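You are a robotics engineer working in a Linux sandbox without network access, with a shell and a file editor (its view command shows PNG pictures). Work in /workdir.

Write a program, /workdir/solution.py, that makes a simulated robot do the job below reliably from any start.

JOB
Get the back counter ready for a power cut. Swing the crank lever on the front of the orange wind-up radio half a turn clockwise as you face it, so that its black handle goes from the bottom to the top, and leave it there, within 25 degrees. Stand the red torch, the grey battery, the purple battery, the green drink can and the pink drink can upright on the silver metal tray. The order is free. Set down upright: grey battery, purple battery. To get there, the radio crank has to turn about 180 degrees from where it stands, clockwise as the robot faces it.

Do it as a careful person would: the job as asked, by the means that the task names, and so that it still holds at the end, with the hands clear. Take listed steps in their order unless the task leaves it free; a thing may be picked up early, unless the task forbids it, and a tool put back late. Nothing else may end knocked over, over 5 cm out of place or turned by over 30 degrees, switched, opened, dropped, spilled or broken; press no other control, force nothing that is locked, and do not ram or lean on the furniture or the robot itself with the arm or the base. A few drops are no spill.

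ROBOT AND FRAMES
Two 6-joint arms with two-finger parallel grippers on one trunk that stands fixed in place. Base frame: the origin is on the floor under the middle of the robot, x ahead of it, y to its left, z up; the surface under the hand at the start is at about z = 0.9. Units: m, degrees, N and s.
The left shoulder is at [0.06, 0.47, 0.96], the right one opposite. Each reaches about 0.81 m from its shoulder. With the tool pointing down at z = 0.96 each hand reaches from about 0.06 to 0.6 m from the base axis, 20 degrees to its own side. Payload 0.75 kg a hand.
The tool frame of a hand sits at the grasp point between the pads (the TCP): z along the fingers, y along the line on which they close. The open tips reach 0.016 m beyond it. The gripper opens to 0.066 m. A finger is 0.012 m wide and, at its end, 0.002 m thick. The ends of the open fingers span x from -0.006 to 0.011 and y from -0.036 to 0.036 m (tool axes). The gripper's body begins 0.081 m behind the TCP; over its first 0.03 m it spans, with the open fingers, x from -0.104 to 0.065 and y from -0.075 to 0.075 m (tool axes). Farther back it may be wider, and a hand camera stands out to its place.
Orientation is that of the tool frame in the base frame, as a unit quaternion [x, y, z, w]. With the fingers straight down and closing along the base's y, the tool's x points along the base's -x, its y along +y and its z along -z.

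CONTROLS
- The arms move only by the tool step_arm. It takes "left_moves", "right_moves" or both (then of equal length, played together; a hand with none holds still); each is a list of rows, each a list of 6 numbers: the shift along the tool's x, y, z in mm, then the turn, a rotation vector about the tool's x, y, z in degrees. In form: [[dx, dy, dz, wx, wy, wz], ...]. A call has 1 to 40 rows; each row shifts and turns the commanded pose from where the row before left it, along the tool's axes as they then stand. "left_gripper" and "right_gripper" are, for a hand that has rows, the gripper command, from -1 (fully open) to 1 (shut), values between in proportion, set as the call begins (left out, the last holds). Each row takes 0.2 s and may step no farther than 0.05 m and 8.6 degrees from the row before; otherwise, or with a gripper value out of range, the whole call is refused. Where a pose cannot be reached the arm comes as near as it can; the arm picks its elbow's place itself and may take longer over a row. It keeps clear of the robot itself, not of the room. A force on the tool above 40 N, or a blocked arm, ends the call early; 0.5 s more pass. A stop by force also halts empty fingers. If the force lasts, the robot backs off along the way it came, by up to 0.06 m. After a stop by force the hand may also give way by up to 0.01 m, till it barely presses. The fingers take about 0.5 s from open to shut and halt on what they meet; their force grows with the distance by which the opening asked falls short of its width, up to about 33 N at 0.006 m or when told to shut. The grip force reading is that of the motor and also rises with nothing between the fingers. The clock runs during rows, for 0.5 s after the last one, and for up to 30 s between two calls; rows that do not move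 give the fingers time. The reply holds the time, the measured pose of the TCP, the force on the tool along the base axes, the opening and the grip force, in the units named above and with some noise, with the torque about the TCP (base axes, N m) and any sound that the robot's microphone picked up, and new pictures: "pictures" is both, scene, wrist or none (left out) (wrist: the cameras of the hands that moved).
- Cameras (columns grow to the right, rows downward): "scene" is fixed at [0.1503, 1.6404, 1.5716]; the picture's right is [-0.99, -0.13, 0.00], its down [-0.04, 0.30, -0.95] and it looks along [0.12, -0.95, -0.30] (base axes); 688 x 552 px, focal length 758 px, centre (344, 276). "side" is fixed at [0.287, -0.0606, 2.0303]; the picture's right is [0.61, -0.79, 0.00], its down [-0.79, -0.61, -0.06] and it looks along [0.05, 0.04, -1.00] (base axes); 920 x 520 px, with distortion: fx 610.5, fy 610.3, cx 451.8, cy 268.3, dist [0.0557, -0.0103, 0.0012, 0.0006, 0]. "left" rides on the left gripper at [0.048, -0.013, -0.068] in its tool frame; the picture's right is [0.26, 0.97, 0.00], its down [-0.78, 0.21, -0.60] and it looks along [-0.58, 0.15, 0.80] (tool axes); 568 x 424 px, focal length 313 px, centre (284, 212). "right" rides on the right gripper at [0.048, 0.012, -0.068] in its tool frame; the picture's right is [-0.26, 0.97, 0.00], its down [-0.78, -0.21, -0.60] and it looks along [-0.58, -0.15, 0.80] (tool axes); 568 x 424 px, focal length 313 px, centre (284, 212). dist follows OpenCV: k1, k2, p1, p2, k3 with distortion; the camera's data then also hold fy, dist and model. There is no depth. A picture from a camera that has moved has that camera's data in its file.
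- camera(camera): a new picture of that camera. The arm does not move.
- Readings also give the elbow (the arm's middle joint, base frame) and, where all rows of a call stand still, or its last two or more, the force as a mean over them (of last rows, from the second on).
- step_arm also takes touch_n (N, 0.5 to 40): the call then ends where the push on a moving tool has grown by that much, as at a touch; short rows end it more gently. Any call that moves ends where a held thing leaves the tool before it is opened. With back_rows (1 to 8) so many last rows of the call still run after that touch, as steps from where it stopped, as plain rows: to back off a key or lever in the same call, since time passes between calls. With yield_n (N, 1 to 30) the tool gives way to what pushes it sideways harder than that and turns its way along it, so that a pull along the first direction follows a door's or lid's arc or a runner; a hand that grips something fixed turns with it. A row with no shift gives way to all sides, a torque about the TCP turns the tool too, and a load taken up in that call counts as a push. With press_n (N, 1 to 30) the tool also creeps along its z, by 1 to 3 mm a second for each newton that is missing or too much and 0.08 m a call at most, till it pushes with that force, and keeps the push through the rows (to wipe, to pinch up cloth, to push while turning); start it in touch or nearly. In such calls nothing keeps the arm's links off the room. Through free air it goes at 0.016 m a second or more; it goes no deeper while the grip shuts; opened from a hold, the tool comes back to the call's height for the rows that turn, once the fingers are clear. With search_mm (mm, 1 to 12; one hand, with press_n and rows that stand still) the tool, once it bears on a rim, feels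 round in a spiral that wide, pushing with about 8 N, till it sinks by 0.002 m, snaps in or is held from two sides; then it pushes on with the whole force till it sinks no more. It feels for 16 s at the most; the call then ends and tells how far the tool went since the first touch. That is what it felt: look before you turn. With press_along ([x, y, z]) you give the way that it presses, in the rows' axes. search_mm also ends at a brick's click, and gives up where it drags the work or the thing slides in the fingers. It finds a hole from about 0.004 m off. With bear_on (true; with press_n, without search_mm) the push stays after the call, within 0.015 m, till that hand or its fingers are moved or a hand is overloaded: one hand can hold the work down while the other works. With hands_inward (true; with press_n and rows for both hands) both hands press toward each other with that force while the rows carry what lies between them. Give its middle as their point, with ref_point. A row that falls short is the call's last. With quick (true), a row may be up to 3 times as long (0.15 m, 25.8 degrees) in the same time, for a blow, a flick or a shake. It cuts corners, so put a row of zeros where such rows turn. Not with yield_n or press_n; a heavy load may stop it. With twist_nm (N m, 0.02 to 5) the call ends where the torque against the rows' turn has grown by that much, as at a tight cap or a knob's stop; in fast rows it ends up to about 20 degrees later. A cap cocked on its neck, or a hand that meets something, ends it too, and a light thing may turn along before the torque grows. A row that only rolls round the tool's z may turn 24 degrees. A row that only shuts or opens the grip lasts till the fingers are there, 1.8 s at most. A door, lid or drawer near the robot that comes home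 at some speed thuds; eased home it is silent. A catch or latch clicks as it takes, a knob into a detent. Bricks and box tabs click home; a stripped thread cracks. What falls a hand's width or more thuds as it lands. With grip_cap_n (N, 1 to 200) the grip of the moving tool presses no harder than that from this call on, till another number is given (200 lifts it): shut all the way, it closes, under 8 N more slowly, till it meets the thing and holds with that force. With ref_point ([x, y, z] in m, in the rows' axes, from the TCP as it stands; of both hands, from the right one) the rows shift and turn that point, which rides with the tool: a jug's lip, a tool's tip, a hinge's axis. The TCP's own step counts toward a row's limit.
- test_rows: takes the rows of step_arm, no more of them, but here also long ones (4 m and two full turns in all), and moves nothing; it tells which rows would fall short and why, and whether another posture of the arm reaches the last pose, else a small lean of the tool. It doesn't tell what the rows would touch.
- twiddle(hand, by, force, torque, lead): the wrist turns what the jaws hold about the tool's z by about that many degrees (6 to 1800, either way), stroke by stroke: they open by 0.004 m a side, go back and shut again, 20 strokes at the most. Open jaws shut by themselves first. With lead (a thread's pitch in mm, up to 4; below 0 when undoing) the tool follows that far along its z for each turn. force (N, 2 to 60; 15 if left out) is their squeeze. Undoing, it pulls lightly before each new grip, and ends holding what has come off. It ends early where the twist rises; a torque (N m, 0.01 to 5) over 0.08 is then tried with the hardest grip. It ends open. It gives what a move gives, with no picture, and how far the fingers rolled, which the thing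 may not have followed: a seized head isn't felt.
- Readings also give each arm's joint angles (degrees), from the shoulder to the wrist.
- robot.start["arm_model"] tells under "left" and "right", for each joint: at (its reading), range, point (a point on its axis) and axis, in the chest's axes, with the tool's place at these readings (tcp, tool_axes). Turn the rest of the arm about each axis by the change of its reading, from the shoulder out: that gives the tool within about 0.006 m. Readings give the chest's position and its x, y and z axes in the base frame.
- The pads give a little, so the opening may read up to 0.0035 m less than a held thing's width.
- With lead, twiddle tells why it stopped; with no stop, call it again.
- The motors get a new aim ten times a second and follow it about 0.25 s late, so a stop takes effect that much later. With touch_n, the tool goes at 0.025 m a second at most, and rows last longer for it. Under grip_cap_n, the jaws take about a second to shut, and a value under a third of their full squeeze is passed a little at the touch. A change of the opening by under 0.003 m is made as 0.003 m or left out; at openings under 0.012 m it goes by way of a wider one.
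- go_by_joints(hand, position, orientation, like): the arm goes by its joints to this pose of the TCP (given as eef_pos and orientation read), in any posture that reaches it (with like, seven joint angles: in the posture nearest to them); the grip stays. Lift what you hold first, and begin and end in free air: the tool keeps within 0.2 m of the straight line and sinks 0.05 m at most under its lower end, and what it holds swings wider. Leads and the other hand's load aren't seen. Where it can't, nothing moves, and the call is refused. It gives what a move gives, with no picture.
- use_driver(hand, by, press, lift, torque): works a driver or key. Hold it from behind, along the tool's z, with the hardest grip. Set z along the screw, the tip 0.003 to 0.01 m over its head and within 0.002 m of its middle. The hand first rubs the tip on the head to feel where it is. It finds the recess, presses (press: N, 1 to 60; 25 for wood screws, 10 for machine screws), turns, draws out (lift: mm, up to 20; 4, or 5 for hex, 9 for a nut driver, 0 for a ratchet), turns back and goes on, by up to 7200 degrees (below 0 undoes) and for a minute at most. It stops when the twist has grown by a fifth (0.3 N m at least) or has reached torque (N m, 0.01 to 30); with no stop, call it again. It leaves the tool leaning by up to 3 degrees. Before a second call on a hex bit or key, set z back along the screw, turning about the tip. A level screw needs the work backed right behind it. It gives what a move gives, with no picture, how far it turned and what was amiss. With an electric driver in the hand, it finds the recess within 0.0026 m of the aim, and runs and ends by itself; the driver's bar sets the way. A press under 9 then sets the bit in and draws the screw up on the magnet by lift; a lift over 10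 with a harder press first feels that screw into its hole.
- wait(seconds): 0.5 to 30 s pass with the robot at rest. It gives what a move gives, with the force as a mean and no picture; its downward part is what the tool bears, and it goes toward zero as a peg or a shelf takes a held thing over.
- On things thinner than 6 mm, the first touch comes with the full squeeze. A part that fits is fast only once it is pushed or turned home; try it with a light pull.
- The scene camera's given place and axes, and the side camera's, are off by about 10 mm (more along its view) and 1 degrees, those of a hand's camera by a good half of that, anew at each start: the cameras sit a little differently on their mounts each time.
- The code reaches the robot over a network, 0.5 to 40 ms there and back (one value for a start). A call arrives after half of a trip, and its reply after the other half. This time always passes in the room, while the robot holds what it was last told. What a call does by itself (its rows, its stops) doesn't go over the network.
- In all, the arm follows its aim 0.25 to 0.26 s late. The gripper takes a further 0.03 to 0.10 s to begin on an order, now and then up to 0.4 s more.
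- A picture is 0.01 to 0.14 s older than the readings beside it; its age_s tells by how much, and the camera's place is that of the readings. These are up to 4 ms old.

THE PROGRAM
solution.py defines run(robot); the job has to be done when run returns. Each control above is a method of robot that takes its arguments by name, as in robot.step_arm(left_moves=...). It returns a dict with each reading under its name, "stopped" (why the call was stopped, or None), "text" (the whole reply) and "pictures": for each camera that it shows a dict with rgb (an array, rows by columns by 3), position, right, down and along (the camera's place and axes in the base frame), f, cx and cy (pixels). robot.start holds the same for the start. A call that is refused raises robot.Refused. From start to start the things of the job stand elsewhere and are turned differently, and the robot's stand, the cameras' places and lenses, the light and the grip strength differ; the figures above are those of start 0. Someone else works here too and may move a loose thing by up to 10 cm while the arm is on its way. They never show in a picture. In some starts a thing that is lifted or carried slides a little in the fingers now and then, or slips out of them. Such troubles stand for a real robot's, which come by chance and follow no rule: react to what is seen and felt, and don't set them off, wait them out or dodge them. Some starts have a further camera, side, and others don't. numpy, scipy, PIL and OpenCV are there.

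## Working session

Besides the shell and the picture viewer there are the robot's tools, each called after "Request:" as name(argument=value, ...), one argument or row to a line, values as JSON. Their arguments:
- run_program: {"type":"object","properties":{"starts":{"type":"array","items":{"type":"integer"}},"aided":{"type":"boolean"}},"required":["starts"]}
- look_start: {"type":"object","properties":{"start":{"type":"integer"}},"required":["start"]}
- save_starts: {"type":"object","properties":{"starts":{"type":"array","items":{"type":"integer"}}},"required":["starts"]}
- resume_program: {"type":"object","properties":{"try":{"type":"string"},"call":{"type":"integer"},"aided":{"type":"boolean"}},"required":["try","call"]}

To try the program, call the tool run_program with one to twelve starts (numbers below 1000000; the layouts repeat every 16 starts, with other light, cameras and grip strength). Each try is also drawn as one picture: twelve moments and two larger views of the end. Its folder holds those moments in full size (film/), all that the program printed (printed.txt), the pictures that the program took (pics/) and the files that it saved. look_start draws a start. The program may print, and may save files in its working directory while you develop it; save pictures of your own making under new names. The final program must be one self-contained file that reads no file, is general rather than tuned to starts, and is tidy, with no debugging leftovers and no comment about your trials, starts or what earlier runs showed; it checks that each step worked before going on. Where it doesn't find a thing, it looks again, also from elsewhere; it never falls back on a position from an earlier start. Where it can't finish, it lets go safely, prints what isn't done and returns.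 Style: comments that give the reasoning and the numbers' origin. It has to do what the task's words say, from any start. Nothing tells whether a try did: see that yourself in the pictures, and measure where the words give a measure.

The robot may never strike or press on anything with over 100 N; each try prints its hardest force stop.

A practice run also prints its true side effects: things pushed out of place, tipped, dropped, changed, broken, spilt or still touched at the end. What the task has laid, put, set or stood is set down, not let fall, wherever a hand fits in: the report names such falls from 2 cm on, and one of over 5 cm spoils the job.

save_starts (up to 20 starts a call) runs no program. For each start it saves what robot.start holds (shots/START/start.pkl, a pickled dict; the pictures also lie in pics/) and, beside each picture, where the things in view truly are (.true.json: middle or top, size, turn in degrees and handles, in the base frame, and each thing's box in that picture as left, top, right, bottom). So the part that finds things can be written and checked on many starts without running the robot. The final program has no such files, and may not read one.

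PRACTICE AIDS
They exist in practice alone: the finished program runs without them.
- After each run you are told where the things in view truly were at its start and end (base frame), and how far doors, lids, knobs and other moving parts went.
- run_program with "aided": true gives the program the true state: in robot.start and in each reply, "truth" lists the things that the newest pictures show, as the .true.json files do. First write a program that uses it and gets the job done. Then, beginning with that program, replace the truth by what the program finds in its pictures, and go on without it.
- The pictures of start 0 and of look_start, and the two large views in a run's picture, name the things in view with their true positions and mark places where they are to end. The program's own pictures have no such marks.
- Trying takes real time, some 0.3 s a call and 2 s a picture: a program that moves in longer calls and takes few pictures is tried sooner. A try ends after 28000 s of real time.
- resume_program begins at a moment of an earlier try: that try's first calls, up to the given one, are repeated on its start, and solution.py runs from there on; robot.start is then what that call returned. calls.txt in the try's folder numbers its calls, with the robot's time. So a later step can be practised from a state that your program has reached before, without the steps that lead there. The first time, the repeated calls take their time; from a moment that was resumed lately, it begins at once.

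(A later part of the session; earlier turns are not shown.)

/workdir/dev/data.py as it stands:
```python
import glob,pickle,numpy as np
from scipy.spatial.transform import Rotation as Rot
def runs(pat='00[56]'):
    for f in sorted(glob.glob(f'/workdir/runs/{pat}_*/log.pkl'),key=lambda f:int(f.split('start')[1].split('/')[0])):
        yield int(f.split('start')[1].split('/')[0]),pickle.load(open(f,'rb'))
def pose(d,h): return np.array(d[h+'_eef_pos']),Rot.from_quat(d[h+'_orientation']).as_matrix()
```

```bash
cd /workdir; cat src/30_solids.py src/40_fixtures.py
```

```text
# ---------------------------------------------------------------- the things that stand

class Solid:
    """A shape that is round about an axis.

    sides: (radius, height, radius, height) of each stretch of its profile.
    rings: (radius, height, face, weight) of each circle that shows as an edge; face is 1 or -1
           where it bounds an end face, whose far half shows from that end as well.
    head:  (radius, height) of a wide part that can hide the rest.
    """

    def __init__(self, sides, rings, head=None):
        self.sides, self.head = np.array(sides), head
        self.radius, self.height = self.sides[:, [0, 2]].max(), max(ring[1] for ring in rings)
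        samples = []
        for r0, z0, r1, z1 in sides:
            count = max(2, round((z1 - z0) / 0.006))
            samples += [(r0 + (r1 - r0) * t, z0 + (z1 - z0) * t, (r1 - r0) / (z1 - z0), (z1 - z0) / count)
                        for t in (np.arange(count) + 0.5) / count]
        self.profile = np.array(samples).T
        self.rings = np.array([(*ring, a) for ring in rings for a in (np.arange(24) + 0.5) * np.pi / 12]).T

    def frame(self, eye, foot, axis):
        """Axes with z along the shape and x toward the camera, and the camera's x and z in them."""
        level = ((eye - foot) * axis).sum(-1, keepdims=True)
        toward = eye - foot - level * axis
        away = np.linalg.norm(toward, axis=-1, keepdims=True) + 1e-9
        return np.stack([toward / away, np.cross(axis, toward / away), axis], -2), away, level

    def in_sight(self, local, away, level):
        if self.head is None:
            return 1.0
        x, y, z = np.moveaxis(local, -1, 0)
        t = (self.head[1] - z) / (level - z + 1e-9)
        return ~((t > 0.002) & (t < 1) & (np.hypot(x + (away - x) * t, y * (1 - t)) < self.head[0]))

    def outline(self, eye, foot, axis):
        """Points, tangents and weights of the edges that show, for many poses at once."""
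        axes, away, level = self.frame(eye, foot, axis)
        r, z, slope, step = self.profile
        cos = np.clip((r + slope * (level - z)) / away, -1, 1)     # where the line of sight grazes it
        sin, one = np.sqrt(1 - cos * cos), np.ones_like(cos)
        points = [np.stack([r * cos, s * r * sin, z * one], -1) for s in (1, -1)]
        tangents = [np.stack([slope * cos, s * slope * sin, one], -1) * step[:, None] for s in (1, -1)]
        weights = [sin > 0.2] * 2
        r, z, face, weight, a = self.rings
        each = np.ones_like(away)[..., None]
        points.append(np.stack([r * np.cos(a), r * np.sin(a), z], -1) * each)
        tangents.append(np.stack([-r * np.sin(a), r * np.cos(a), 0 * a], -1) * each * np.pi / 12)
        weights.append(weight * ((np.cos(a) * away > r) | (face * (level - z) > 0)))
        points, tangents, weights = (np.concatenate(x, 1) for x in (points, tangents, weights))
        return foot[:, None] + points @ axes, tangents @ axes, weights * self.in_sight(points, away, level)

    def band(self, eye, foot, axis, low, high):
        """Points on the surface between two heights and points just beside it, each with weights."""
        axes, away, level = self.frame(eye, foot, axis)
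        if low == high:     # the top face, which shows from above only
            around = np.arange(8) * np.pi / 4
            for radii in ((0.3, 0.65), (1.25,)):
                local = np.array([[r * self.radius * np.cos(a), r * self.radius * np.sin(a), low]
                                  for r in radii for a in around])
                yield foot[:, None] + local @ axes, 1.0
            return
        z = np.linspace(low, high, max(2, round((high - low) / 0.015)))
        r = np.interp(z, self.profile[1], self.profile[0])
        graze = np.arccos(np.clip(r / away, 0, 1))
        for grow, shares in ((0.0, (-0.6, -0.3, 0.0, 0.3, 0.6)), (0.005, (-1, 1))):
            local = np.concatenate([np.stack([(r + grow) * np.cos(s * graze), (r + grow) * np.sin(s * graze),
                                              z + 0 * graze], -1) for s in shares], 1)
            yield foot[:, None] + local @ axes, self.in_sight(local, away, level)


# Profiles as measured in close pictures.
CAN = Solid([(0.029, 0.0094, 0.029, 0.1186), (0.029, 0.1186, 0.0263, 0.126)],
            [(0.029, 0.0094, -1, 0.7), (0.029, 0.0175, 0, 1.0), (0.029, 0.1175, 0, 1.0), (0.0263, 0.127, 0, 0.5),
             (0.024, 0.134, 1, 1.3)])
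TORCH = Solid([(0.0178, 0.0, 0.0178, 0.014), (0.0167, 0.014, 0.0167, 0.07), (0.0157, 0.07, 0.0157, 0.1043),
               (0.0157, 0.1043, 0.0256, 0.126), (0.0256, 0.126, 0.0256, 0.1385), (0.0265, 0.1385, 0.0265, 0.15)],
              [(0.0178, 0.0, -1, 1.0), (0.0265, 0.1385, 0, 1.0), (0.0265, 0.15, 1, 0.7)], head=(0.0265, 0.1385))
CELL = Solid([(0.0165, 0.0, 0.0165, 0.0585)], [(0.0165, 0.0, -1, 1.0), (0.0163, 0.0585, 1, 1.0)])

# Each thing's shape, and its colours as (colour, from height, to height, weight). The cans'
# labels are partly cream and mirror the wood, so their own colour weighs more where it shows.
LOOKS = {
    "red torch": (TORCH, [("red", 0.005, 0.132, 0.75), ("black", 0.141, 0.148, 0.25)]),
    "grey battery": (CELL, [("dark grey", 0.006, 0.052, 1.0)]),
    "purple battery": (CELL, [("purple", 0.006, 0.055, 1.0)]),
    "green can": (CAN, [("green", 0.022, 0.114, 0.7), ("pink", 0.022, 0.114, -0.7), ("grey", 0.131, 0.131, 0.7)]),
    "pink can": (CAN, [("pink", 0.022, 0.114, 0.6), ("green", 0.022, 0.114, -0.7), ("grey", 0.131, 0.131, 0.7)]),
}
TILT_ERROR = 0.04       # radians by which a hand's camera usually differs from its reading
COUNTER_GRID = np.mgrid[0.22:0.8:0.006, -0.9:0.9:0.006].reshape(2, -1).T


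def colour_score(view, name, foot, axis):
    """High where a thing in this pose shows its colours and what lies beside it doesn't."""
    solid, bands = LOOKS[name]
    total = 0.0
    for colour, low, high, weight in bands:
        inside, beside = solid.band(view.eye, foot, axis, low, high)
        found, seen = view.colour_match(colour, *inside)
        total = total + weight * found / np.maximum(seen, 0.6)
        if weight > 0:
            found, seen = view.colour_match(colour, *beside)
            total = total - 0.6 * weight * found / np.maximum(seen, 0.3)
    return total


def peaks(rows, values, apart, count):
    """The best rows whose first two columns lie apart from each other."""
    chosen, values = [], values.copy()
    while len(chosen) < count and len(values) and values.max() > 0.3:
        chosen.append(rows[values.argmax()])
        values[np.linalg.norm(rows[:, :2] - chosen[-1][:2], axis=1) < apart] = -1
    return chosen


class Sighting:
    """Where one picture shows a thing.

    foot, axis:  its pose as the hand's readings would have it; the fingers go by this.
    place:       its middle on the counter, with the camera's tilt taken out.
    error:       how far that may be off.
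    """

    def __init__(self, view, name, foot, axis, place):
        solid = LOOKS[name][0]
        self.name, self.foot, self.axis, self.place = name, foot, axis, place
        middle = foot + axis * solid.height / 2
        self.range = np.linalg.norm(middle - view.eye)
        self.error = 0.003 + TILT_ERROR * np.linalg.norm(middle - view.tcp)
        points, tangents, weights = solid.outline(view.eye, foot[None], axis[None])
        edges, seen = view.edge_match(points, tangents, weights, shrink_for(view, solid, middle, 110), False)
        self.seen = float(seen[0])
        self.edges = float(edges[0]) / max(self.seen, 0.6)
        self.colour = float(colour_score(view, name, foot[None], axis[None])[0])
        self.score = self.edges + 0.5 * self.colour
        self.hull = cv2.convexHull(np.float32(np.clip(view.project(points[0]), -2000, 2000)))

    def overlap(self, other):
        """The share of this one's patch in the picture that the other's covers."""
        return cv2.intersectConvexConvex(self.hull, other.hull)[0] / (cv2.contourArea(self.hull) + 1e-6)


def shrink_for(view, solid, middle, pixels):
    """How often to halve the picture till the thing is no wider than so many pixels."""
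    width = 2 * solid.radius * view.focal / np.linalg.norm(middle - view.eye)
    return int(np.clip(np.ceil(np.log2(width / pixels)), 0, 2))


def fit_standing(view, name, seed, trust=None):
    """Fit an upright thing near a seed. The rows are x and y, a stretch along the line of sight
    and two tilts, which stand for the error in the camera's reading."""
    solid = LOOKS[name][0]

    def poses(rows):
        middle = np.c_[rows[:, :2], np.full(len(rows), TOP + solid.height / 2)]
        middle = view.eye + (middle - view.eye) * np.exp(rows[:, 2:3])
        axis = unit(np.c_[rows[:, 3:], np.ones(len(rows))])
        foot = middle - axis * solid.height / 2
        return foot, axis, foot + np.cross(np.cross(axis, UP), foot - view.tcp)

    def score(rows, pixels, wide):
        foot, axis, place = poses(rows)
        shrink = shrink_for(view, solid, at_height(seed, TOP + solid.height / 2), pixels)
        edges, seen = view.edge_match(*solid.outline(view.eye, foot, axis), shrink, wide)
        odd = (rows[:, 3:] ** 2).sum(1) / TILT_ERROR ** 2 + ((place[:, 2] - TOP) / 0.007) ** 2
        if trust:
            odd += ((place[:, :2] - seed[:2]) ** 2).sum(1) / trust ** 2
        return edges + 0.3 * (1 - seen) + 0.3 * colour_score(view, name, foot, axis) - PRIOR * odd

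    step = solid.radius / 3
    best, row = -9.0, None
    for _ in range(3):      # labels hold many edges, so one search alone can get stuck
        _, rough = maximise(lambda rows: score(rows, 60, True), [*seed[:2], 0, 0, 0], [step, step, 0.04, 0.03, 0.03], 6)
        value, fine = maximise(lambda rows: score(rows, 110, False), rough, [0.001, 0.001, 0.02, 0.02, 0.02], 7, 128)
        if value > best:
            best, row = value, fine
        if best < 0.42:     # not worth another search
            break
    return Sighting(view, name, *(x[0] for x in poses(row[None])))


def standing_seeds(view, name):
    """Places on the counter where the colours suggest the thing."""
    solid, bands = LOOKS[name]
    feet = np.c_[COUNTER_GRID, np.full(len(COUNTER_GRID), TOP)]
    feet = feet[np.linalg.norm(feet - view.eye, axis=1) < 0.8]
    colour = "grey" if solid is CAN else bands[0][0]
    heights = np.array([0.92, 0.96, 1.0] if solid is CAN else [0.25, 0.5, 0.75]) * solid.height
    feet = feet[view.colour_match(colour, feet[:, None] + heights[:, None] * UP)[0] > 0.25]
    if not len(feet):
        return []
    axis = np.tile(UP, (len(feet), 1))
    values = colour_score(view, name, feet, axis)
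    feet, axis, values = (x[np.argsort(-values)[:600]] for x in (feet, axis, values))
    shrinks = np.array([shrink_for(view, solid, foot + UP * solid.height / 2, 45) for foot in feet])
    for shrink in set(shrinks):
        k = shrinks == shrink
        values[k] = 0.5 * values[k] + view.edge_match(*solid.outline(view.eye, feet[k], axis[k]), shrink, True)[0]
    return peaks(feet, values, 1.2 * solid.radius, 3)

PRIOR = 0.004

# ---------------------------------------------------------------- tray, boxes and radio

# Colour, length, width and height of the tray and of the two boxes that a hand could meet.
BOXES = {"tray": ("grey", 0.39, 0.27, 0.018), "basket": ("red", 0.345, 0.255, 0.065),
         "cash box": ("blue", 0.168, 0.25, 0.085)}


def box_score(views, name, rows, margins):
    """For rows of (x, y, yaw): how much of the box's border shows its colour inside and another
    outside, summed over the views."""
    colour, length, width, height = BOXES[name]
    along, across = np.linspace(-0.43, 0.43, 10) * length, np.linspace(-0.4, 0.4, 7) * width
    border = np.array([(u, s * width / 2, 0, s) for s in (1, -1) for u in along]
                      + [(s * length / 2, v, s, 0) for s in (1, -1) for v in across])
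    phase = np.exp(1j * rows[:, 2:3])
    centre = rows[:, :1] + 1j * rows[:, 1:2]
    edge, outward = centre + phase * (border[:, 0] + 1j * border[:, 1]), phase * (border[:, 2] + 1j * border[:, 3])
    total = np.zeros(len(rows))
    for view in views:
        # The outline runs along the foot of the sides that face the camera and the top of the others.
        facing = ((view.eye[0] + 1j * view.eye[1] - edge) * outward.conj()).real > 0
        z = TOP + height * np.where(facing, name == "tray", 1.0)
        for margin in margins:
            inner, outer = (view.index(view.project(np.stack([p.real, p.imag, z], -1)))
                            for p in (edge - margin * outward, edge + margin * outward))
            shade = view.colours[colour]
            total += (view.free[inner] * view.free[outer] * (shade[inner] - shade[outer])).mean(1) / len(margins)
        core = centre + 0.5 * (edge - centre)
        found, seen = view.colour_match(colour, np.stack([core.real, core.imag, 0 * z + TOP + height / 2], -1))
        total -= 0.5 * (seen - found)
    return total


def fit_box(views, name, near=None):
    """(score, (x, y, yaw)) of a box anywhere on the counter, or close to an earlier pose."""
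    if near is None:
        rows = np.mgrid[0.32:0.8:0.025, -0.95:1.0:0.025, 0:np.pi:np.pi / 14].reshape(3, -1).T
        middles = np.c_[rows[:, :2], np.full(len(rows), TOP + 0.02)][:, None]
        around = np.array([[0.05, 0, 0], [-0.05, 0, 0], [0, 0.05, 0], [0, -0.05, 0]])
        rows = rows[sum(view.colour_match(BOXES[name][0], middles + around)[0] for view in views) > 0.4]
    else:
        rows = near + np.mgrid[-0.12:0.121:0.02, -0.12:0.121:0.02, -0.6:0.61:0.15].reshape(3, -1).T
    if not len(rows):
        return 0.0, None
    values = np.concatenate([box_score(views, name, part, [0.025]) for part in np.array_split(rows, 1 + len(rows) // 3000)])
    margins = [0.005, 0.012, 0.02]
    return max((maximise(lambda rows: box_score(views, name, rows, margins), seed, [0.015, 0.015, 0.1], 8, 128)
                for seed in peaks(rows, values + 1, 0.04, 3)), key=lambda result: result[0])


# The radio is bolted square to the counter. Its parts are given from the crank's pivot on its front.
PIVOT_HEIGHT = 0.985
CRANK_RADIUS = 0.05
KNOB_DEPTH = 0.062      # from the front to the middle of the black handle
KNOB = Solid([(0.0115, 0.0, 0.0115, 0.022)], [(0.0115, 0.0, 0, 0.5), (0.0105, 0.022, 1, 1.0)])
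HUB = Solid([(0.0145, 0.0, 0.0145, 0.01)], [(0.0145, 0.01, 1, 1.0)])
PANELS = [("black", -0.038, 0.032, 0.0725, 0.0915),     # display: colour, y from and to, z from and to
          ("black", 0.067, 0.135, 0.083, 0.094),        # name plate
          ("grey", 0.078, 0.138, -0.073, 0.0)]          # grille
ORANGE_SPOTS = np.array([[0, y, z] for y in (-0.055, -0.03, 0.035, 0.06) for z in (-0.06, -0.03, 0.03, 0.055)]
                        + [[0, y, 0.018] for y in (0.085, 0.125)] + [[0, 0.05, 0.085], [0, -0.052, 0.08]])


def crank_arm(degrees):
    """From the pivot to the handle; 0 is down, and clockwise as the robot faces it passes +y."""
    angle = np.radians(degrees)
    return np.stack([0 * angle, np.sin(angle), -np.cos(angle)], -1)


def radio_colours(view, pivot, axes):
    def share(colour, local):
        found, seen = view.colour_match(colour, pivot[:, None] + np.asarray(local, float) @ axes)
        return found + 0.3 * (1 - seen)

    beyond = [[0.04, y, z] for y in (-0.13, 0.2) for z in (-0.04, 0.04)] + [[0, y, -0.105] for y in (-0.03, 0.1)]
    total = share("orange", ORANGE_SPOTS) - 0.5 * share("orange", beyond) - 0.3 * share("orange", [[-0.024, 0, 0]])
    for _, y0, y1, z0, z1 in PANELS:
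        total -= 0.2 * share("orange", [[0, y0 + t * (y1 - y0), (z0 + z1) / 2] for t in (0.15, 0.5, 0.85)])
    return total


def radio_outline(view, pivot, axes, angle):
    """Points, tangents and weights of the panels' borders, the hub, the lever and the handle."""
    corners = np.array([[[0, y0, z0], [0, y1, z0], [0, y1, z1], [0, y0, z1]] for _, y0, y1, z0, z1 in PANELS])
    lines = np.roll(corners, -1, 1) - corners
    local = (corners + np.linspace(0.1, 0.9, 5)[:, None, None, None] * lines).reshape(-1, 3)
    parts = [(pivot[:, None] + local @ axes, np.tile(lines.reshape(-1, 3) / 5, (5, 1)) @ axes,
              np.full((len(pivot), len(local)), 0.7))]
    out, arm, side = -axes[:, 0], (crank_arm(angle)[:, None] @ axes)[:, 0], (crank_arm(angle + 90)[:, None] @ axes)[:, 0]
    parts.append(HUB.outline(view.eye, pivot + (HUB_FRONT - HUB.height) * out, out))
    parts.append(KNOB.outline(view.eye, pivot + CRANK_RADIUS * arm + (KNOB_FRONT - KNOB.height) * out, out))
    reach = np.linspace(0.017, 0.037, 6)[:, None]
    for s in (1, -1):
        line = (pivot + LEVER_FRONT * out + s * LEVER_HALF * side)[:, None] + reach * arm[:, None]
        parts.append((line, 0 * line + 0.004 * arm[:, None], np.ones(line.shape[:2])))
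    return [np.concatenate(x, 1) for x in zip(*parts)]


HUB_FRONT, KNOB_FRONT, LEVER_FRONT, LEVER_HALF = 0.024, 0.074, 0.021, 0.01


class RadioSighting:
    """The radio in one picture: its pivot on the counter (place), the handle as the hand's readings
    would have it (handle) and the crank's angle against the radio's own panels."""

    def __init__(self, view, near=None):
        grid = (np.mgrid[0.55:0.85:0.012, -0.45:0.45:0.008, -0.032:0.033:0.008].reshape(3, -1).T + PIVOT_HEIGHT * UP
                if near is None else near + np.mgrid[-0.03:0.031:0.005, -0.03:0.031:0.004, -0.024:0.025:0.004].reshape(3, -1).T)
        seed = grid[radio_colours(view, grid, np.eye(3)).argmax()]
        size = 0.05 * view.focal / np.linalg.norm(seed - view.eye)

        def poses(rows):
            return rows[:, :3], Rotation.from_rotvec(rows[:, 3:6]).as_matrix().transpose(0, 2, 1), rows[:, 6]

        def score(rows, wide):
            pivot, axes, angle = poses(rows)
            edges, seen = view.edge_match(*radio_outline(view, pivot, axes, angle), int(wide and size > 50), wide)
            handle = pivot + ((CRANK_RADIUS * crank_arm(angle) - [KNOB_DEPTH, 0, 0])[:, None] @ axes)[:, 0]
            black = view.colour_match("black", handle[:, None] + 0.005 * np.r_[np.eye(3), -np.eye(3)])[0]
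            return (edges + 0.3 * (1 - seen) + 0.3 * radio_colours(view, pivot, axes) + 0.15 * black
                    - PRIOR * (rows[:, 3:6] ** 2).sum(1) / TILT_ERROR ** 2)

        results = []
        for angle in np.arange(0, 360, 45):
            results.append(maximise(lambda rows: score(rows, True), [*seed, 0, 0, 0, angle],
                                    [0.01, 0.005, 0.005, 0.03, 0.03, 0.03, 15], 7))
        results.sort(key=lambda result: -result[0])
        _, row = max((maximise(lambda rows: score(rows, False), results[k][1], [0.003, 0.001, 0.001, 0.02, 0.02, 0.02, 4], 12)
                      for k in (0, 0, 0, 1)), key=lambda result: result[0])
        pivot, axes, angle = poses(row[None])
        edges, seen = view.edge_match(*radio_outline(view, pivot, axes, angle), 0, False)
        self.row = row
        self.seen, self.edges = float(seen[0]), float(edges[0]) / max(float(seen[0]), 0.5)
        self.angle = (row[6] + 90) % 360 - 90
        self.pivot = pivot[0]
        self.handle = pivot[0] + (CRANK_RADIUS * crank_arm(row[6]) - [KNOB_DEPTH, 0, 0]) @ axes[0]
        self.place = view.tcp + axes[0] @ (pivot[0] - view.tcp)
        self.error = 0.003 + TILT_ERROR * np.linalg.norm(pivot[0] - view.tcp)
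```

```bash
cd /workdir; cat dev/base.py dev/lib.py dev/e4.py; cat dev/t10.py
```

```text
import numpy as np, cv2, pickle, time
from scipy.spatial.transform import Rotation as Rot

def rotv(v): return cv2.Rodrigues(np.asarray(v,float).reshape(3))[0]
def logr(R): return Rot.from_matrix(R).as_rotvec()
def Rz(d): return rotv([0,0,np.radians(d)])
def Ry(d): return rotv([0,np.radians(d),0])
def Rx(d): return rotv([np.radians(d),0,0])
DOWN=np.diag([-1.,1,-1])
def tool(az,lean,roll=0):
    "fingers lean from straight down toward azimuth az"
    return Rz(az)@Ry(-lean)@DOWN@Rz(roll)
SH={'left':np.array([.06,.47,.96]),'right':np.array([.06,-.47,.96])}
def azim(h,p): return np.degrees(np.arctan2(p[1]-SH[h][1],p[0]-SH[h][0]))
def fk(model,q,chest=(0,0,.96)):
    R=np.array(model['tool_axes']).T; p=np.array(model['tcp'],float)
    for i in range(6,-1,-1):
        a=np.array(model['axis'][i])
        if not a.any(): continue
        Q=rotv(a/np.linalg.norm(a)*np.radians(q[i]-model['at'][i])); c=np.array(model['point'][i])
        p=c+Q@(p-c); R=Q@R
    return p+chest,R
def ik(h,p,R):
    s=1 if h=='right' else -1
    w=p-.2*R[:,2]-SH[h]
    az=np.arctan2(w[1],w[0]); r=np.hypot(w[0],w[1]); d=np.linalg.norm(w)
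    a,b=.3059,.3
    if d>a+b: return None
    bend=np.arccos((d*d-a*a-b*b)/(2*a*b))
    up=np.arctan2(r,w[2])-np.arctan2(b*np.sin(bend),a+b*np.cos(bend))
    F=Rz(np.degrees(az))@Ry(np.degrees(up+bend))
    M=F.T@R
    q5=np.arctan2(M[1,2],M[0,2]); q6=np.arccos(np.clip(M[2,2],-1,1))
    if abs(q5)>np.pi/2: q5-=np.pi*np.sign(q5); q6=-q6
    N=(rotv([0,0,q5])@rotv([0,q6,0])).T@M
    q7=np.arctan2(N[1,0],N[0,0])
    q=np.degrees([s*az,up,0,bend,s*q5,q6,s*q7]); q[1]-=11.2; q[3]+=11.2
    return q

class Exp:
    def __init__(s,robot):
        s.r=robot; s.last=robot.start; s.log=[]; s.n=0
        s.cmd={h:s.pose(h) for h in SH}
        s.keep('start',robot.start)
    def pose(s,h):
        return np.array(s.last[h+'_eef_pos']),Rot.from_quat(s.last[h+'_orientation']).as_matrix()
    def keep(s,tag,rep):
        if 'left_eef_pos' in rep: s.last=rep
        d={k:v for k,v in rep.items()}; d['tag']=tag; d['cmd']=dict(s.cmd)
        s.log.append(d); return rep
    def rows(s,a,b,step=.04,turn=7,n=None):
        (p0,R0),(p1,R1)=a,b
        w=logr(R0.T@R1)
        n=n or max(1,int(np.ceil(max(np.linalg.norm(p1-p0)/step,np.degrees(np.linalg.norm(w))/turn))))
        return [list(((R0@rotv(w*k/n)).T@(p1-p0)/n*1000))+list(np.degrees(w)/n) for k in range(n)]
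    def go(s,h,p,R,tag='',pics='none',step=.04,hold=2,**kw):
        p=np.array(p,float)
        rows=s.rows(s.cmd[h],(p,R),step)+[[0]*6]*hold
        rows=[[float(x) for x in r] for r in rows]
        while rows:
            part,rows=rows[:40],rows[40:]
            rep=s.r.step_arm(**{h+'_moves':part},pictures=pics if not rows else 'none',**kw)
        s.cmd[h]=(p,R); s.keep(tag,rep); s.show(h,tag)
        return rep
    def show(s,h,tag=''):
        p,R=s.pose(h); pc,Rc=s.cmd[h]; L=s.last
        print(f"{tag:10s} {h} t={L['time']:.1f} p={p.round(4)} e={((p-pc)*1000).round(1)} r={np.degrees(logr(R@Rc.T)).round(1)} F={L[h+'_ft_force']} w={L[h+'_width']} g={L[h+'_finger_force']} q={L[h+'_joint angles']} stop={L['stopped']}")
    def cam(s,c,tag=''):
        return s.keep(tag,s.r.camera(camera=c))
    def save(s): pickle.dump(s.log,open('log.pkl','wb'))

LO=np.array([-170,-100,-1,14,-170,-100,-170]); HI=np.array([170,66,1,170,170,123,170])
def ok(h,p,R):
    q=ik(h,p,R); return q is not None and (q>=LO).all() and (q<=HI).all()
def path(h,a,b,step=.035,turn=7):
    (p0,R0),(p1,R1)=a,b
    a0,a1=azim(h,p0),azim(h,p1)
    u0,u1=Rz(-a0)@(p0-SH[h]),Rz(-a1)@(p1-SH[h]); Q0,Q1=Rz(-a0)@R0,Rz(-a1)@R1
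    w=logr(Q0.T@Q1)
    n=max(1,int(np.ceil(max(np.linalg.norm(p1-p0)*1.15/step,(np.degrees(np.linalg.norm(w))+abs(a1-a0))/turn))))
    return [(SH[h]+Rz(a0+(a1-a0)*t)@(u0+(u1-u0)*t),Rz(a0+(a1-a0)*t)@Q0@rotv(w*t)) for t in np.arange(1,n+1)/n]
class Exp2(Exp):
    def follow(s,h,P,tag='',pics='none',hold=2,**kw):
        bad=[i for i,x in enumerate(P) if not ok(h,*x)]
        if bad: print('unreachable',tag,bad,len(P),P[bad[0]][0],ik(h,*P[bad[0]])); return None
        rows=[]; p0,R0=s.cmd[h]
        for p,R in P:
            rows.append([float(x) for x in np.r_[R0.T@(p-p0)*1000,np.degrees(logr(R0.T@R))]]); p0,R0=p,R
        rows+=[[0]*6]*hold
        s.cmd[h]=(p0,R0)
        while rows:
            part,rows=rows[:40],rows[40:]
            rep=s.r.step_arm(**{h+'_moves':part},pictures=pics if not rows else 'none',**kw)
            if rep['stopped']: break
        s.keep(tag,rep); s.show(h,tag)
        if rep['stopped']: s.cmd[h]=s.pose(h)
        return rep
    def go(s,h,p,R,tag='',pics='none',step=.035,**kw):
        return s.follow(h,path(h,s.cmd[h],(np.array(p,float),R),step),tag,pics,**kw)
    def truth(s,name): return [t for t in s.last['truth'] if t['name']==name]
def jac(model,q):
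    p,R=fk(model,q); J=[]
    for i in (0,1,3,4,5,6):
        d=np.array(q,float); d[i]+=.01
        p1,R1=fk(model,d); J.append(np.r_[p1-p,logr(R1@R.T)]/np.radians(.01))
    return np.array(J).T

def hand_balls(h,width):
    s=1 if h=='right' else -1; w=width/2; B=[]
    for k in(-1,1):
        B+=[(.002,k*(w-.001),.009,.007),(.001,k*(w+.002),-.006,.008),(0,k*(w+.005),-.022,.011),(0,k*(w+.009),-.04,.015),(0,k*(w+.014),-.062,.021)]
        B+=[(-.008,k*.055,-.1,.024),(.016,k*.055,-.1,.022),(0,k*.025,-.105,.03)]
    B+=[(.053,s*.013,-.076,.016),(.042,s*.013,-.1,.016),(-.082,0,-.103,.03),(-.065,0,-.12,.028),(-.035,0,-.13,.025),(0,0,-.135,.035),(0,0,-.165,.035),(0,0,-.2,.035)]
    return np.array(B)
def balls(h,p,R,width):
    B=hand_balls(h,width); C=p+B[:,:3]@R.T; r=B[:,3]
    q=ik(h,p,R)
    if q is not None:
        s=1 if h=='right' else -1
        el=SH[h]+Rz(s*q[0])@Ry(q[1]+11.2)@[0,0,.3059]; w=p-.2*R[:,2]
        A=[w+(el-w)*t for t in np.linspace(.12,1,8)]+[SH[h]+(el-SH[h])*t for t in np.linspace(.4,.85,4)]
        C=np.r_[C,A]; r=np.r_[r,np.full(12,.035)]
    return C,r
import sys,glob; sys.path.insert(0,'/workdir/dev')
from data import *
from viz import mont
for f in sorted(glob.glob('/workdir/src/[1-4]*.py')): exec(compile(open(f).read(),f,'exec'))
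MO=pickle.load(open('/workdir/dev/mounts3.pkl','rb'))
np.set_printoptions(precision=3,suppress=True,linewidth=200)
def line(im,v,a,b,col): cv2.line(im,tuple(np.int32(np.clip(v.project(a),-3000,3000)*16-8)),tuple(np.int32(np.clip(v.project(b),-3000,3000)*16-8)),col,1,cv2.LINE_AA,4)
def draw_pts(im,v,X,T,w,col=(0,255,0)):
    for x,t,k in zip(X[0],T[0],np.broadcast_to(w,X.shape[:2])[0]):
        if k>0: line(im,v,x-t*.3,x+t*.3,col)
def draw(im,v,g,col=(0,255,0)):
    draw_pts(im,v,*LOOKS[g.name][0].outline(v.eye,g.foot[None],g.axis[None]),col)
    cv2.putText(im,'%s %.2f %.2f'%(g.name[:2]+g.name[-3],g.edges,g.colour),tuple(np.int32(np.clip(v.project(g.foot),12,400+0*v.centre))),0,.45,(255,255,0),1)
TN={'red torch':'torch','grey battery':'torch battery','purple battery':'torch battery','green can':'drink can','pink can':'drink can'}
def run(robot):
    e=Exp2(robot)
    try:
        for h in SH:
            az=20*(1 if h=='right' else -1)
            p=SH[h]+Rz(az)@[.42,0,0]; p[2]=1.2
            e.go(h,p,tool(az,50),'move')
            for g in(-1,-.5,0,.5,1,-1):
                rep=robot.step_arm(**{h+'_moves':[[0]*6]*6,h+'_gripper':g},pictures='wrist'); e.keep('fing',rep); e.show(h,'fing')
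    finally:
        e.save()
from lib import *
import lib
G=lib.__dict__
P=dict(dy0=-.038,dy1=.032,dz0=.0725,dz1=.0915,ly0=.067,ly1=.135,lz0=.083,lz1=.094,gy0=.078,gy1=.138,gz0=-.073,gz1=0.,hf=.024,hr=.0145,kf=.074,kr=.0115,kt=.0105,kl=.022,lf=.021,lh=.01)
def setp(p):
    G['PANELS']=[('black',p['dy0'],p['dy1'],p['dz0'],p['dz1']),('black',p['ly0'],p['ly1'],p['lz0'],p['lz1']),('grey',p['gy0'],p['gy1'],p['gz0'],p['gz1'])]
    G['HUB']=Solid([(p['hr'],0,p['hr'],.01)],[(p['hr'],.01,1,1.)]); G['KNOB']=Solid([(p['kr'],0,p['kr'],p['kl'])],[(p['kr'],0,0,.5),(p['kt'],p['kl'],1,1.)])
    G['HUB_FRONT'],G['KNOB_FRONT'],G['LEVER_FRONT'],G['LEVER_HALF']=p['hf'],p['kf'],p['lf'],p['lh']
def sc(e,rows,wide,shrink=0):
    v,_,Pv=e; axes=Rotation.from_rotvec(rows[:,3:6]).as_matrix().transpose(0,2,1)
    ed,seen=v.edge_match(*radio_outline(v,rows[:,:3],axes,0*rows[:,0]),shrink,wide)
    place=v.tcp+(axes@(rows[:,:3]-v.tcp)[:,:,None])[:,:,0]
    return ed+.3*(1-seen)-.001*((rows[:,3:6]**2).sum(1)/.04**2+((place-Pv)**2).sum(1)/.005**2),place
V=[]
for s,log in runs():
    t={t['name']:t for d in log[::-1] for t in d['truth']}['radio crank']; Pv=np.array(t['pivot'])
    for k,d in enumerate(log):
        if d['tag'] not in('crank_far','crank'): continue
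        h=list(d['pictures'])[0]; v=View(d['pictures'][h],pose(d,h),.066,MO[s,h]); v.colours=None; e=[v,None,Pv]
        e[1]=max((maximise(lambda r:sc(e,r,True,1)[0],[*Pv,0,0,0],[.008]*3+[.03]*3,9) for _ in range(3)),key=lambda r:r[0])[1]
        e[1]=maximise(lambda r:sc(e,r,True)[0],e[1],[.002]*3+[.02]*3,9)[1]; v.edges={}; v.edges_at(0,0); v.edges.pop((0,True)); V.append(e)
def total(p,keep=False):
    setp(p); t=[]
    for e in V:
        if keep:
            val,e[1]=maximise(lambda r:sc(e,r,False)[0],e[1],[.001,.0005,.0005,.01,.01,.01],14); t.append(val)
        else: t.append(sc(e,e[1][None],False)[0][0])
    return np.mean(t)
for it in range(14):
    a=total(P,True); E=np.array([np.r_[(sc(e,e[1][None],False)[1][0]-e[2])*1000,np.degrees(e[1][3:])] for e in V])
    if it%4==0 or it==13: print(len(V),a,E.mean(0),E.std(0),{k:round(v,4) for k,v in P.items()},flush=True)
    for k in P:
        D=np.arange(-5,6)*.0004*(2 if k in('hf','kf','lf','kl') else 1)
        r=np.array([total({**P,k:P[k]+d}) for d in D]); r=np.convolve(np.pad(r,1,'edge'),[1,2,1],'valid'); P[k]+=float(D[r.argmax()])
ims=[]; setp(P)
for v,x,_ in V[:6]:
    im=v.rgb[:,:,::-1].copy(); draw_pts(im,v,*radio_outline(v,x[None,:3],turn(x[3:6]).T[None],np.zeros(1))); ims.append(im)
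cv2.imwrite('view/a.png',mont(ims,3,1))
```

View /workdir/start0/pics/000_side.png

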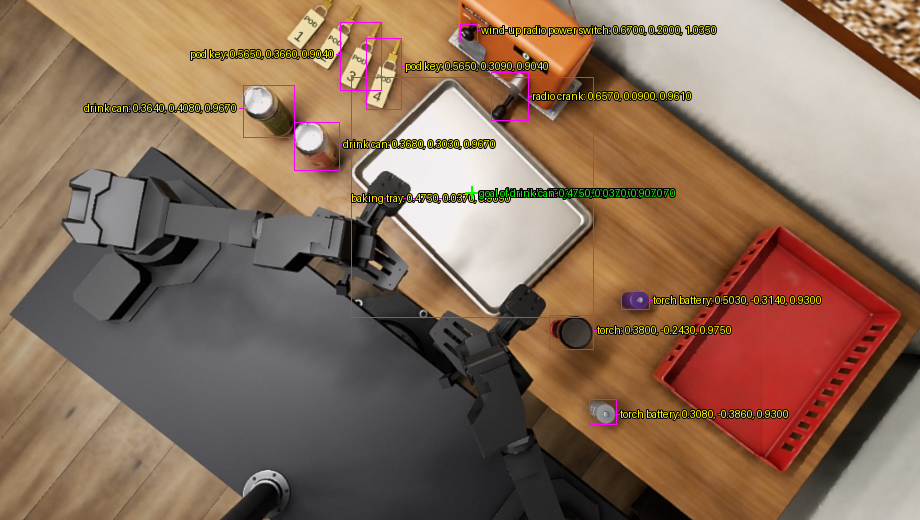

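View /workdir/start0/pics/000_scene.png

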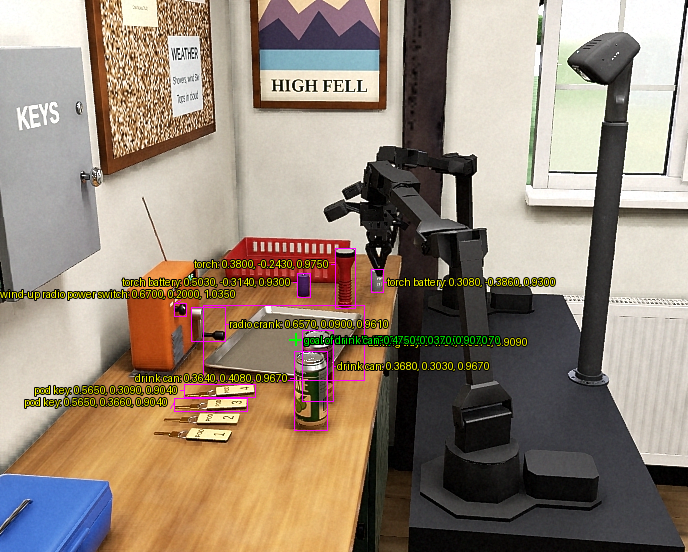

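```bash
cd /workdir; cat dev/data.py dev/viz.py dev/t6.py dev/t7.py dev/e3.py; cat tools/show.py; ls runs/004_start4; cat runs/004_start4/printed.txt | cut -c1-230 | head -50
```

```text
import glob,pickle,numpy as np
from scipy.spatial.transform import Rotation as Rot
def runs(pat='00[56]'):
    for f in sorted(glob.glob(f'/workdir/runs/{pat}_*/log.pkl'),key=lambda f:int(f.split('start')[1].split('/')[0])):
        yield int(f.split('start')[1].split('/')[0]),pickle.load(open(f,'rb'))
def pose(d,h): return np.array(d[h+'_eef_pos']),Rot.from_quat(d[h+'_orientation']).as_matrix()
import numpy as np, cv2, pickle, sys
sys.path.insert(0,'/workdir/tools')
from mont import mont
def camRT(p): return np.array([p['right'],p['down'],p['along']]).T.astype(float),np.array(p['position'],float)
def proj(p,X,RT=None):
    R,t=RT or camRT(p); Y=(np.asarray(X,float)-t)@R
    x=Y[...,:2]/np.maximum(Y[...,2:],1e-3)
    if 'dist' in p:
        k1,k2,p1,p2,k3=p['dist']; r2=(x**2).sum(-1,keepdims=True); a,b=x[...,:1],x[...,1:]
        x=x*(1+k1*r2+k2*r2**2+k3*r2**3)+np.concatenate([2*p1*a*b+p2*(r2+2*a*a),p1*(r2+2*b*b)+2*p2*a*b],-1)
    return x*[p['f'],p.get('fy',p['f'])]+[p['cx'],p['cy']],Y[...,2]
def poly(im,p,X,col,RT=None,closed=True,s=1):
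    u,z=proj(p,X,RT)
    if (z<.01).any(): return
    cv2.polylines(im,[np.int32((u*s-.5)*16)],closed,col,1,cv2.LINE_AA,4)
def ring(c,r,z):
    a=np.linspace(0,2*np.pi,40); return np.c_[c[0]+r*np.cos(a),c[1]+r*np.sin(a),np.full(40,z)]
def draw_truth(im,p,things,RT=None,s=1):
    for t in things:
        c=t['centre']
        if t['name'] in('drink can','torch','torch battery'):
            r=t['size'][0]/2
            poly(im,p,ring(c,r if t['name']!='torch' else .017,t['foot_top_z'][0]),(255,0,0),RT,s=s); poly(im,p,ring(c,r,t['foot_top_z'][1]),(255,255,0),RT,s=s)
        if t['name']=='baking tray':
            a=np.radians(t['yaw']); u=np.array([np.cos(a),np.sin(a),0]);v=np.array([-u[1],u[0],0]); C=np.array([c[0],c[1],.918])
            poly(im,p,[C+i*.195*u+j*.135*v for i,j in((1,1),(1,-1),(-1,-1),(-1,1))],(0,255,0),RT,s=s)
        if 'pivot' in t and 'radio' in t['name']:
            poly(im,p,[t['pivot'],t['centre'],t['handles'][0]],(0,255,255),RT,False,s=s)
from lib import *
import time
par=int(sys.argv[1]); out=[]
for n,(s,log) in enumerate(runs()):
    if n%2!=par: continue
    t0=time.time()
    for k,d in enumerate(log):
      for h in HANDS:
        if h not in d['pictures']: continue
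        v=View(d['pictures'][h],pose(d,h),.066,MO[s,h])
        G=[fit_standing(v,name,seed) for name in LOOKS for seed in standing_seeds(v,name)]
        vis=[]
        for t in d['truth']:
            if t['name'] in TN.values():
                sh=[LOOKS[n][0] for n in TN if TN[n]==t['name']][0]; foot=at_height(t['centre'],TOP)
                vis.append((t['name'],foot,float(v.edge_match(*sh.outline(v.eye,foot[None],UP[None]),0,True)[1][0]),np.linalg.norm(foot-v.eye)))
        out.append(dict(s=s,k=k,h=h,tag=d['tag'],G=G,vis=vis,tcp=v.tcp))
    print(s,time.time()-t0,flush=True)
for o in out: o['G']=[g.__dict__ for g in o['G']]
pickle.dump(out,open(f'/workdir/dev/det{par}.pkl','wb'))
from lib import *
O=pickle.load(open('dev/det0.pkl','rb'))+pickle.load(open('dev/det1.pkl','rb'))
def mk(d): g=Sighting.__new__(Sighting); g.__dict__.update(d); return g
st={n:([],[]) for n in LOOKS}; miss=[]; tp=[]; fp=[]; E={}
for o in O:
    G=sorted(map(mk,o['G']),key=lambda g:-g.score); keep=[]
    for g in G:
        if g.place[0]>.72 and abs(g.place[1])<.3 or g.range>.7 or g.seen<.6 or any(g.overlap(k)>.55 or level_distance(g.place,k.place)<.03 for k in keep if k.score>.6): continue
        keep.append(g)
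    used=set()
    for g in keep:
        c=[(level_distance(g.place,f),i) for i,(n,f,_,_) in enumerate(o['vis']) if n==TN[g.name] and i not in used]
        good=bool(c) and min(c)[0]<.015+.07*g.range
        st[g.name][int(good)].append(g.score)
        if good:
            tp.append((o,g)); used.add(min(c)[1]); f=o['vis'][min(c)[1]][1]; Q=about_z(-heading(o['tcp']-SHOULDER[o['h']]))
            if g.score>.65: E.setdefault((TN[g.name],int(np.searchsorted([.15,.22,.35,.6],g.range))),[]).append(np.r_[Q@(g.place-f),Q@(g.foot-f)])
        elif g.score>.65: fp.append((o,g))
    for i,(n,f,seen,dist) in enumerate(o['vis']):
        if i not in used and seen>.75 and dist<.6: miss.append((o['s'],o['k'],o['h'],o['tag'],n,round(seen,2),round(dist,2)))
for n,(a,b) in st.items(): print(n,'false',len(a),np.percentile(a,[50,90,99,100]) if a else '','true',len(b),np.percentile(b,[0,2,10,50,90]))
print(len(fp),'FP'); 
print(len(miss),'miss')
for k in sorted(E):
    e=np.array(E[k])*1000; print(k,len(e),e.mean(0).round(1),e.std(0).round(1))

LOG=dict(runs())
def tile(o,g):
    d=LOG[o['s']][o['k']]; h=o['h']; v=View(d['pictures'][h],pose(d,h),.066,MO[o['s'],h]); im=v.rgb[:,:,::-1].copy()
    draw_pts(im,v,*LOOKS[g.name][0].outline(v.eye,g.foot[None],g.axis[None]))
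    x,y,w,hh=cv2.boundingRect(np.int32(g.hull)); r=int(max(w,hh)*.8)+10; c=(x+w/2,y+hh/2)
    im=cv2.resize(cv2.getRectSubPix(im,(2*r,2*r),c),(200,200))
    cv2.putText(im,'%s e%.2f c%.2f'%(g.name[:6],g.edges,g.colour),(2,14),0,.45,(0,255,255),1); cv2.putText(im,'%d/%d s%.2f r%.2f'%(o['s'],o['k'],g.seen,g.range),(2,195),0,.45,(0,255,255),1); return im
cv2.imwrite('view/a.png',mont([tile(*x) for x in sorted(fp,key=lambda x:-x[1].score)[:27]]+[tile(*x) for x in sorted([x for x in tp if x[1].score>.55],key=lambda x:x[1].score)[:27]],9))
def clear(e,h,p,R,skip):
    C,r=balls(h,p,R,.066); m=1
    for t in e.T:
        if t['name'] in('drink can','torch','torch battery') and t is not skip:
            d=np.hypot(np.maximum(np.linalg.norm(C[:,:2]-t['centre'][:2],axis=1)-t['size'][0]/2,0),np.maximum(C[:,2]-t['foot_top_z'][1],0))-r
            m=min(m,d.min())
    return m
def run(robot):
    e=Exp2(robot); e.T=robot.start['truth']
    rng=np.random.default_rng(int(robot.start['left_eef_pos'][0]*1e4))
    try:
        def polar(h,az,r,z,lean):
            az*=1 if h=='right' else -1
            p=SH[h]+Rz(az)@[r,0,0]; p[2]=z; return p,tool(az,lean)
        for h in SH:
            for az in(50,25,0):
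                e.go(h,*polar(h,az,.2,1.27,12),'survey',pics='wrist')
        # crank
        c=e.truth('radio crank')[0]; H=np.array(c['handles'][0]); h='left' if H[1]>-.02 else 'right'
        A=azim(h,H)*.6; R=tool(A,55)
        e.go(h,H+Rz(A)@[-.25,0,.19],tool(azim(h,H),20),'crank_far',pics='wrist')
        for d in([-.12,0,.06],[-.05,0,.03]):
            if clear(e,h,H+Rz(A)@d,R,None)>.015: e.go(h,H+Rz(A)@d,R,'crank',pics='wrist')
        e.go(h,H+Rz(A)@[-.2,0,.2],tool(azim(h,H),30),'up')
        e.go(h,*polar(h,25,.2,1.27,12),'up')
        for k in range(5):
            e.T=e.last['truth']
            L=sorted([t for t in e.T if t['name'] in('drink can','torch','torch battery')],key=lambda t:t['centre'][1])
            if k>=len(L): break
            t=L[k]; G=np.array(t['centre']); h='left' if t['name']=='drink can' else 'right'
            G[2]={'drink can':.99,'torch':.965,'torch battery':.94}[t['name']]
            az=azim(h,G); lean=rng.uniform(30,55); r=np.linalg.norm((G-SH[h])[:2])
            while not ok(h,G,tool(az,lean)) and lean<60: lean+=3
            R=tool(az,lean)
            high=polar(h,abs(az)*np.sign(az)*(1 if h=='right' else -1),max(r-.16,.17),1.13,10)
            if e.go(h,*high,'high_'+t['name'],pics='wrist') is None: continue
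            a=np.radians(max(lean,45)); u=Rz(az)@[-np.sin(a),0,np.cos(a)]
            P=[G+u*d for d in(.18,.11,.05)]
            if not ok(h,P[0],R): continue
            e.go(h,[*P[0][:2],max(P[0][2],1.11)],R,'over')
            for p in P[1:]:
                if min(clear(e,h,p+u*s,R,t) for s in(0,.03,.06))<.015: break
                e.go(h,p+rng.normal(size=3)*.003,R,'near_'+t['name'],pics='wrist')
            e.go(h,[*P[0][:2],max(P[0][2],1.12)],R,'over')
    finally:
        e.save()
import sys,cv2,glob,os
sys.path.insert(0,'/workdir/tools')
from mont import mont
# show.py run out cols scale pattern...
run,out,cols,sc=sys.argv[1:5]
ims=[]
for pat in sys.argv[5:]:
    for f in sorted(glob.glob(f'/workdir/runs/{run}*/pics/{pat}.png')):
        i=cv2.imread(f); cv2.putText(i,os.path.basename(f)[:-4],(5,20),0,0.6,(0,255,255),2); ims.append(i)
cv2.imwrite('/workdir/view/'+out,mont(ims,int(cols),float(sc)))
print(len(ims))
calls.txt
film
film.png
log.pkl
pics
printed.txt
solution.py
far        left t=2.2 p=[0.4407 0.1422 1.1054] e=[-2.3  2.2  0.4] r=[0.3 0.4 0.1] F=[-12.7, 13.3, -8.0] w=0.0659 g=0.1 q=[46.4, 21.3, 0.0, 54.1, -14.3, 91.1, 44.3] stop=None
mid        left t=3.9 p=[0.503  0.138  1.0096] e=[-0.  -2.   4.6] r=[-0.2  0.1 -0.2] F=[2.9, -3.4, 5.1] w=0.0659 g=0.0 q=[45.2, 22.4, 0.0, 75.5, -28.0, 58.9, 54.7] stop=None
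near       left t=5.5 p=[0.5602 0.1395 0.9761] e=[-2.8 -0.5  1.1] r=[ 0.1  0.5 -0.1] F=[-12.5, 12.1, -1.0] w=0.0659 g=0.0 q=[42.5, 29.2, 0.0, 75.1, -40.1, 47.4, 62.6] stop=None
near       left t=6.8 p=[0.5907 0.1407 0.9606] e=[-2.3  0.7  0.6] r=[0.1 0.4 0. ] F=[-15.5, 12.5, -0.5] w=0.0659 g=0.1 q=[40.2, 34.7, 0.0, 68.8, -38.7, 46.7, 59.8] stop=None
at         left t=8.8 p=[0.6214 0.1401 0.9423] e=[-1.6  0.1  1.3] r=[0.1 0.4 0. ] F=[-17.8, 12.0, -0.7] w=0.0659 g=0.0 q=[38.1, 41.0, 0.0, 61.1, -36.7, 46.5, 56.3] stop=None
grip       left t=11.2 p=[0.6229 0.1418 0.9423] e=[-0.1  1.8  1.3] r=[-0.   0.5  0.4] F=[-12.0, 9.2, 1.2] w=0.0215 g=21.0 q=[37.9, 41.2, 0.0, 60.7, -36.5, 46.8, 56.1] stop=None
turn       left t=13.3 p=[0.6227 0.1527 0.9408] e=[ -0.3 -12.3  -6.9] r=[ 0.  -0.2 -1.2] F=[26.8, -24.1, 2.0] w=0.0215 g=20.8 q=[36.7, 38.9, 0.0, 65.3, -37.1, 42.9, 55.7] stop=None
30 [{'name': 'radio crank', 'centre': [0.657, 0.144, 0.962], 'handles': [[0.623, 0.148, 0.936]], 'moves': 'turns', 'axis': [1.0, 0.0, 0.0], 'pivot': [0.685, 0.14, 0.985], 'now': 9.4, 'shut_open': [0.0, 360.0]}]
turn       left t=15.5 p=[0.6218 0.1692 0.9444] e=[ -1.2 -14.1 -21.6] r=[ 0.7  1.  -1.7] F=[28.1, -24.7, -6.8] w=0.0215 g=21.5 q=[35.2, 36.8, 0.0, 68.0, -35.4, 42.3, 52.7] stop=None
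60 [{'name': 'radio crank', 'centre': [0.657, 0.152, 0.964], 'handles': [[0.623, 0.165, 0.941]], 'moves': 'turns', 'axis': [1.0, 0.0, 0.0], 'pivot': [0.685, 0.14, 0.985], 'now': 29.5, 'shut_open': [0.0, 360.0]}]
turn       left t=17.7 p=[0.6201 0.1803 0.9522] e=[ -2.9  -9.7 -38.8] r=[ 1.7  2.7 -1.4] F=[12.4, -9.2, -15.2] w=0.0211 g=21.2 q=[34.3, 35.7, 0.0, 67.5, -32.8, 44.9, 49.2] stop=None
90 [{'name': 'radio crank', 'centre': [0.657, 0.157, 0.969], 'handles': [[0.623, 0.176, 0.951]], 'moves': 'turns', 'axis': [1.0, 0.0, 0.0], 'pivot': [0.685, 0.14, 0.985], 'now': 46.5, 'shut_open': [0.0, 360.0]}]
turn       left t=19.8 p=[0.62   0.1878 0.968 ] e=[ -3.    4.5 -48. ] r=[2.6 4.6 0.4] F=[-8.8, 6.6, -18.3] w=0.0211 g=20.8 q=[33.9, 35.7, 0.0, 63.7, -30.5, 50.8, 46.6] stop=None
120 [{'name': 'radio crank', 'centre': [0.657, 0.161, 0.975], 'handles': [[0.623, 0.185, 0.963]], 'moves': 'turns', 'axis': [1.0, 0.0, 0.0], 'pivot': [0.685, 0.14, 0.985], 'now': 64.4, 'shut_open': [0.0, 360.0]}]
turn       left t=21.2 p=[0.6224 0.1916 0.9896] e=[ -0.6  26.6 -44.7] r=[3.1 4.5 1.9] F=[11.1, -8.6, 10.5] w=0.0215 g=20.8 q=[33.8, 35.5, 0.0, 59.9, -30.1, 55.0, 45.4] stop=stopped in row 5 (left hand): the force on the tool passe
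150 [{'name': 'radio crank', 'centre': [0.657, 0.163, 0.983], 'handles': [[0.623, 0.19, 0.981]], 'moves': 'turns', 'axis': [1.0, 0.0, 0.0], 'pivot': [0.685, 0.14, 0.985], 'now': 85.1, 'shut_open': [0.0, 360.0]}]
Traceback (most recent call last):
  File "solution.py", line 115, in run
    e.follow(h,Ps,'turn',pics='both')
    ~~~~~~~~^^^^^^^^^^^^^^^^^^^^^^^^^
  File "solution.py", line 93, in follow
    rep=s.r.step_arm(**{h+'_moves':part},pictures=pics if not rows else 'none',**kw)
Refused: row 1 steps farther than a row can; nothing moved
```

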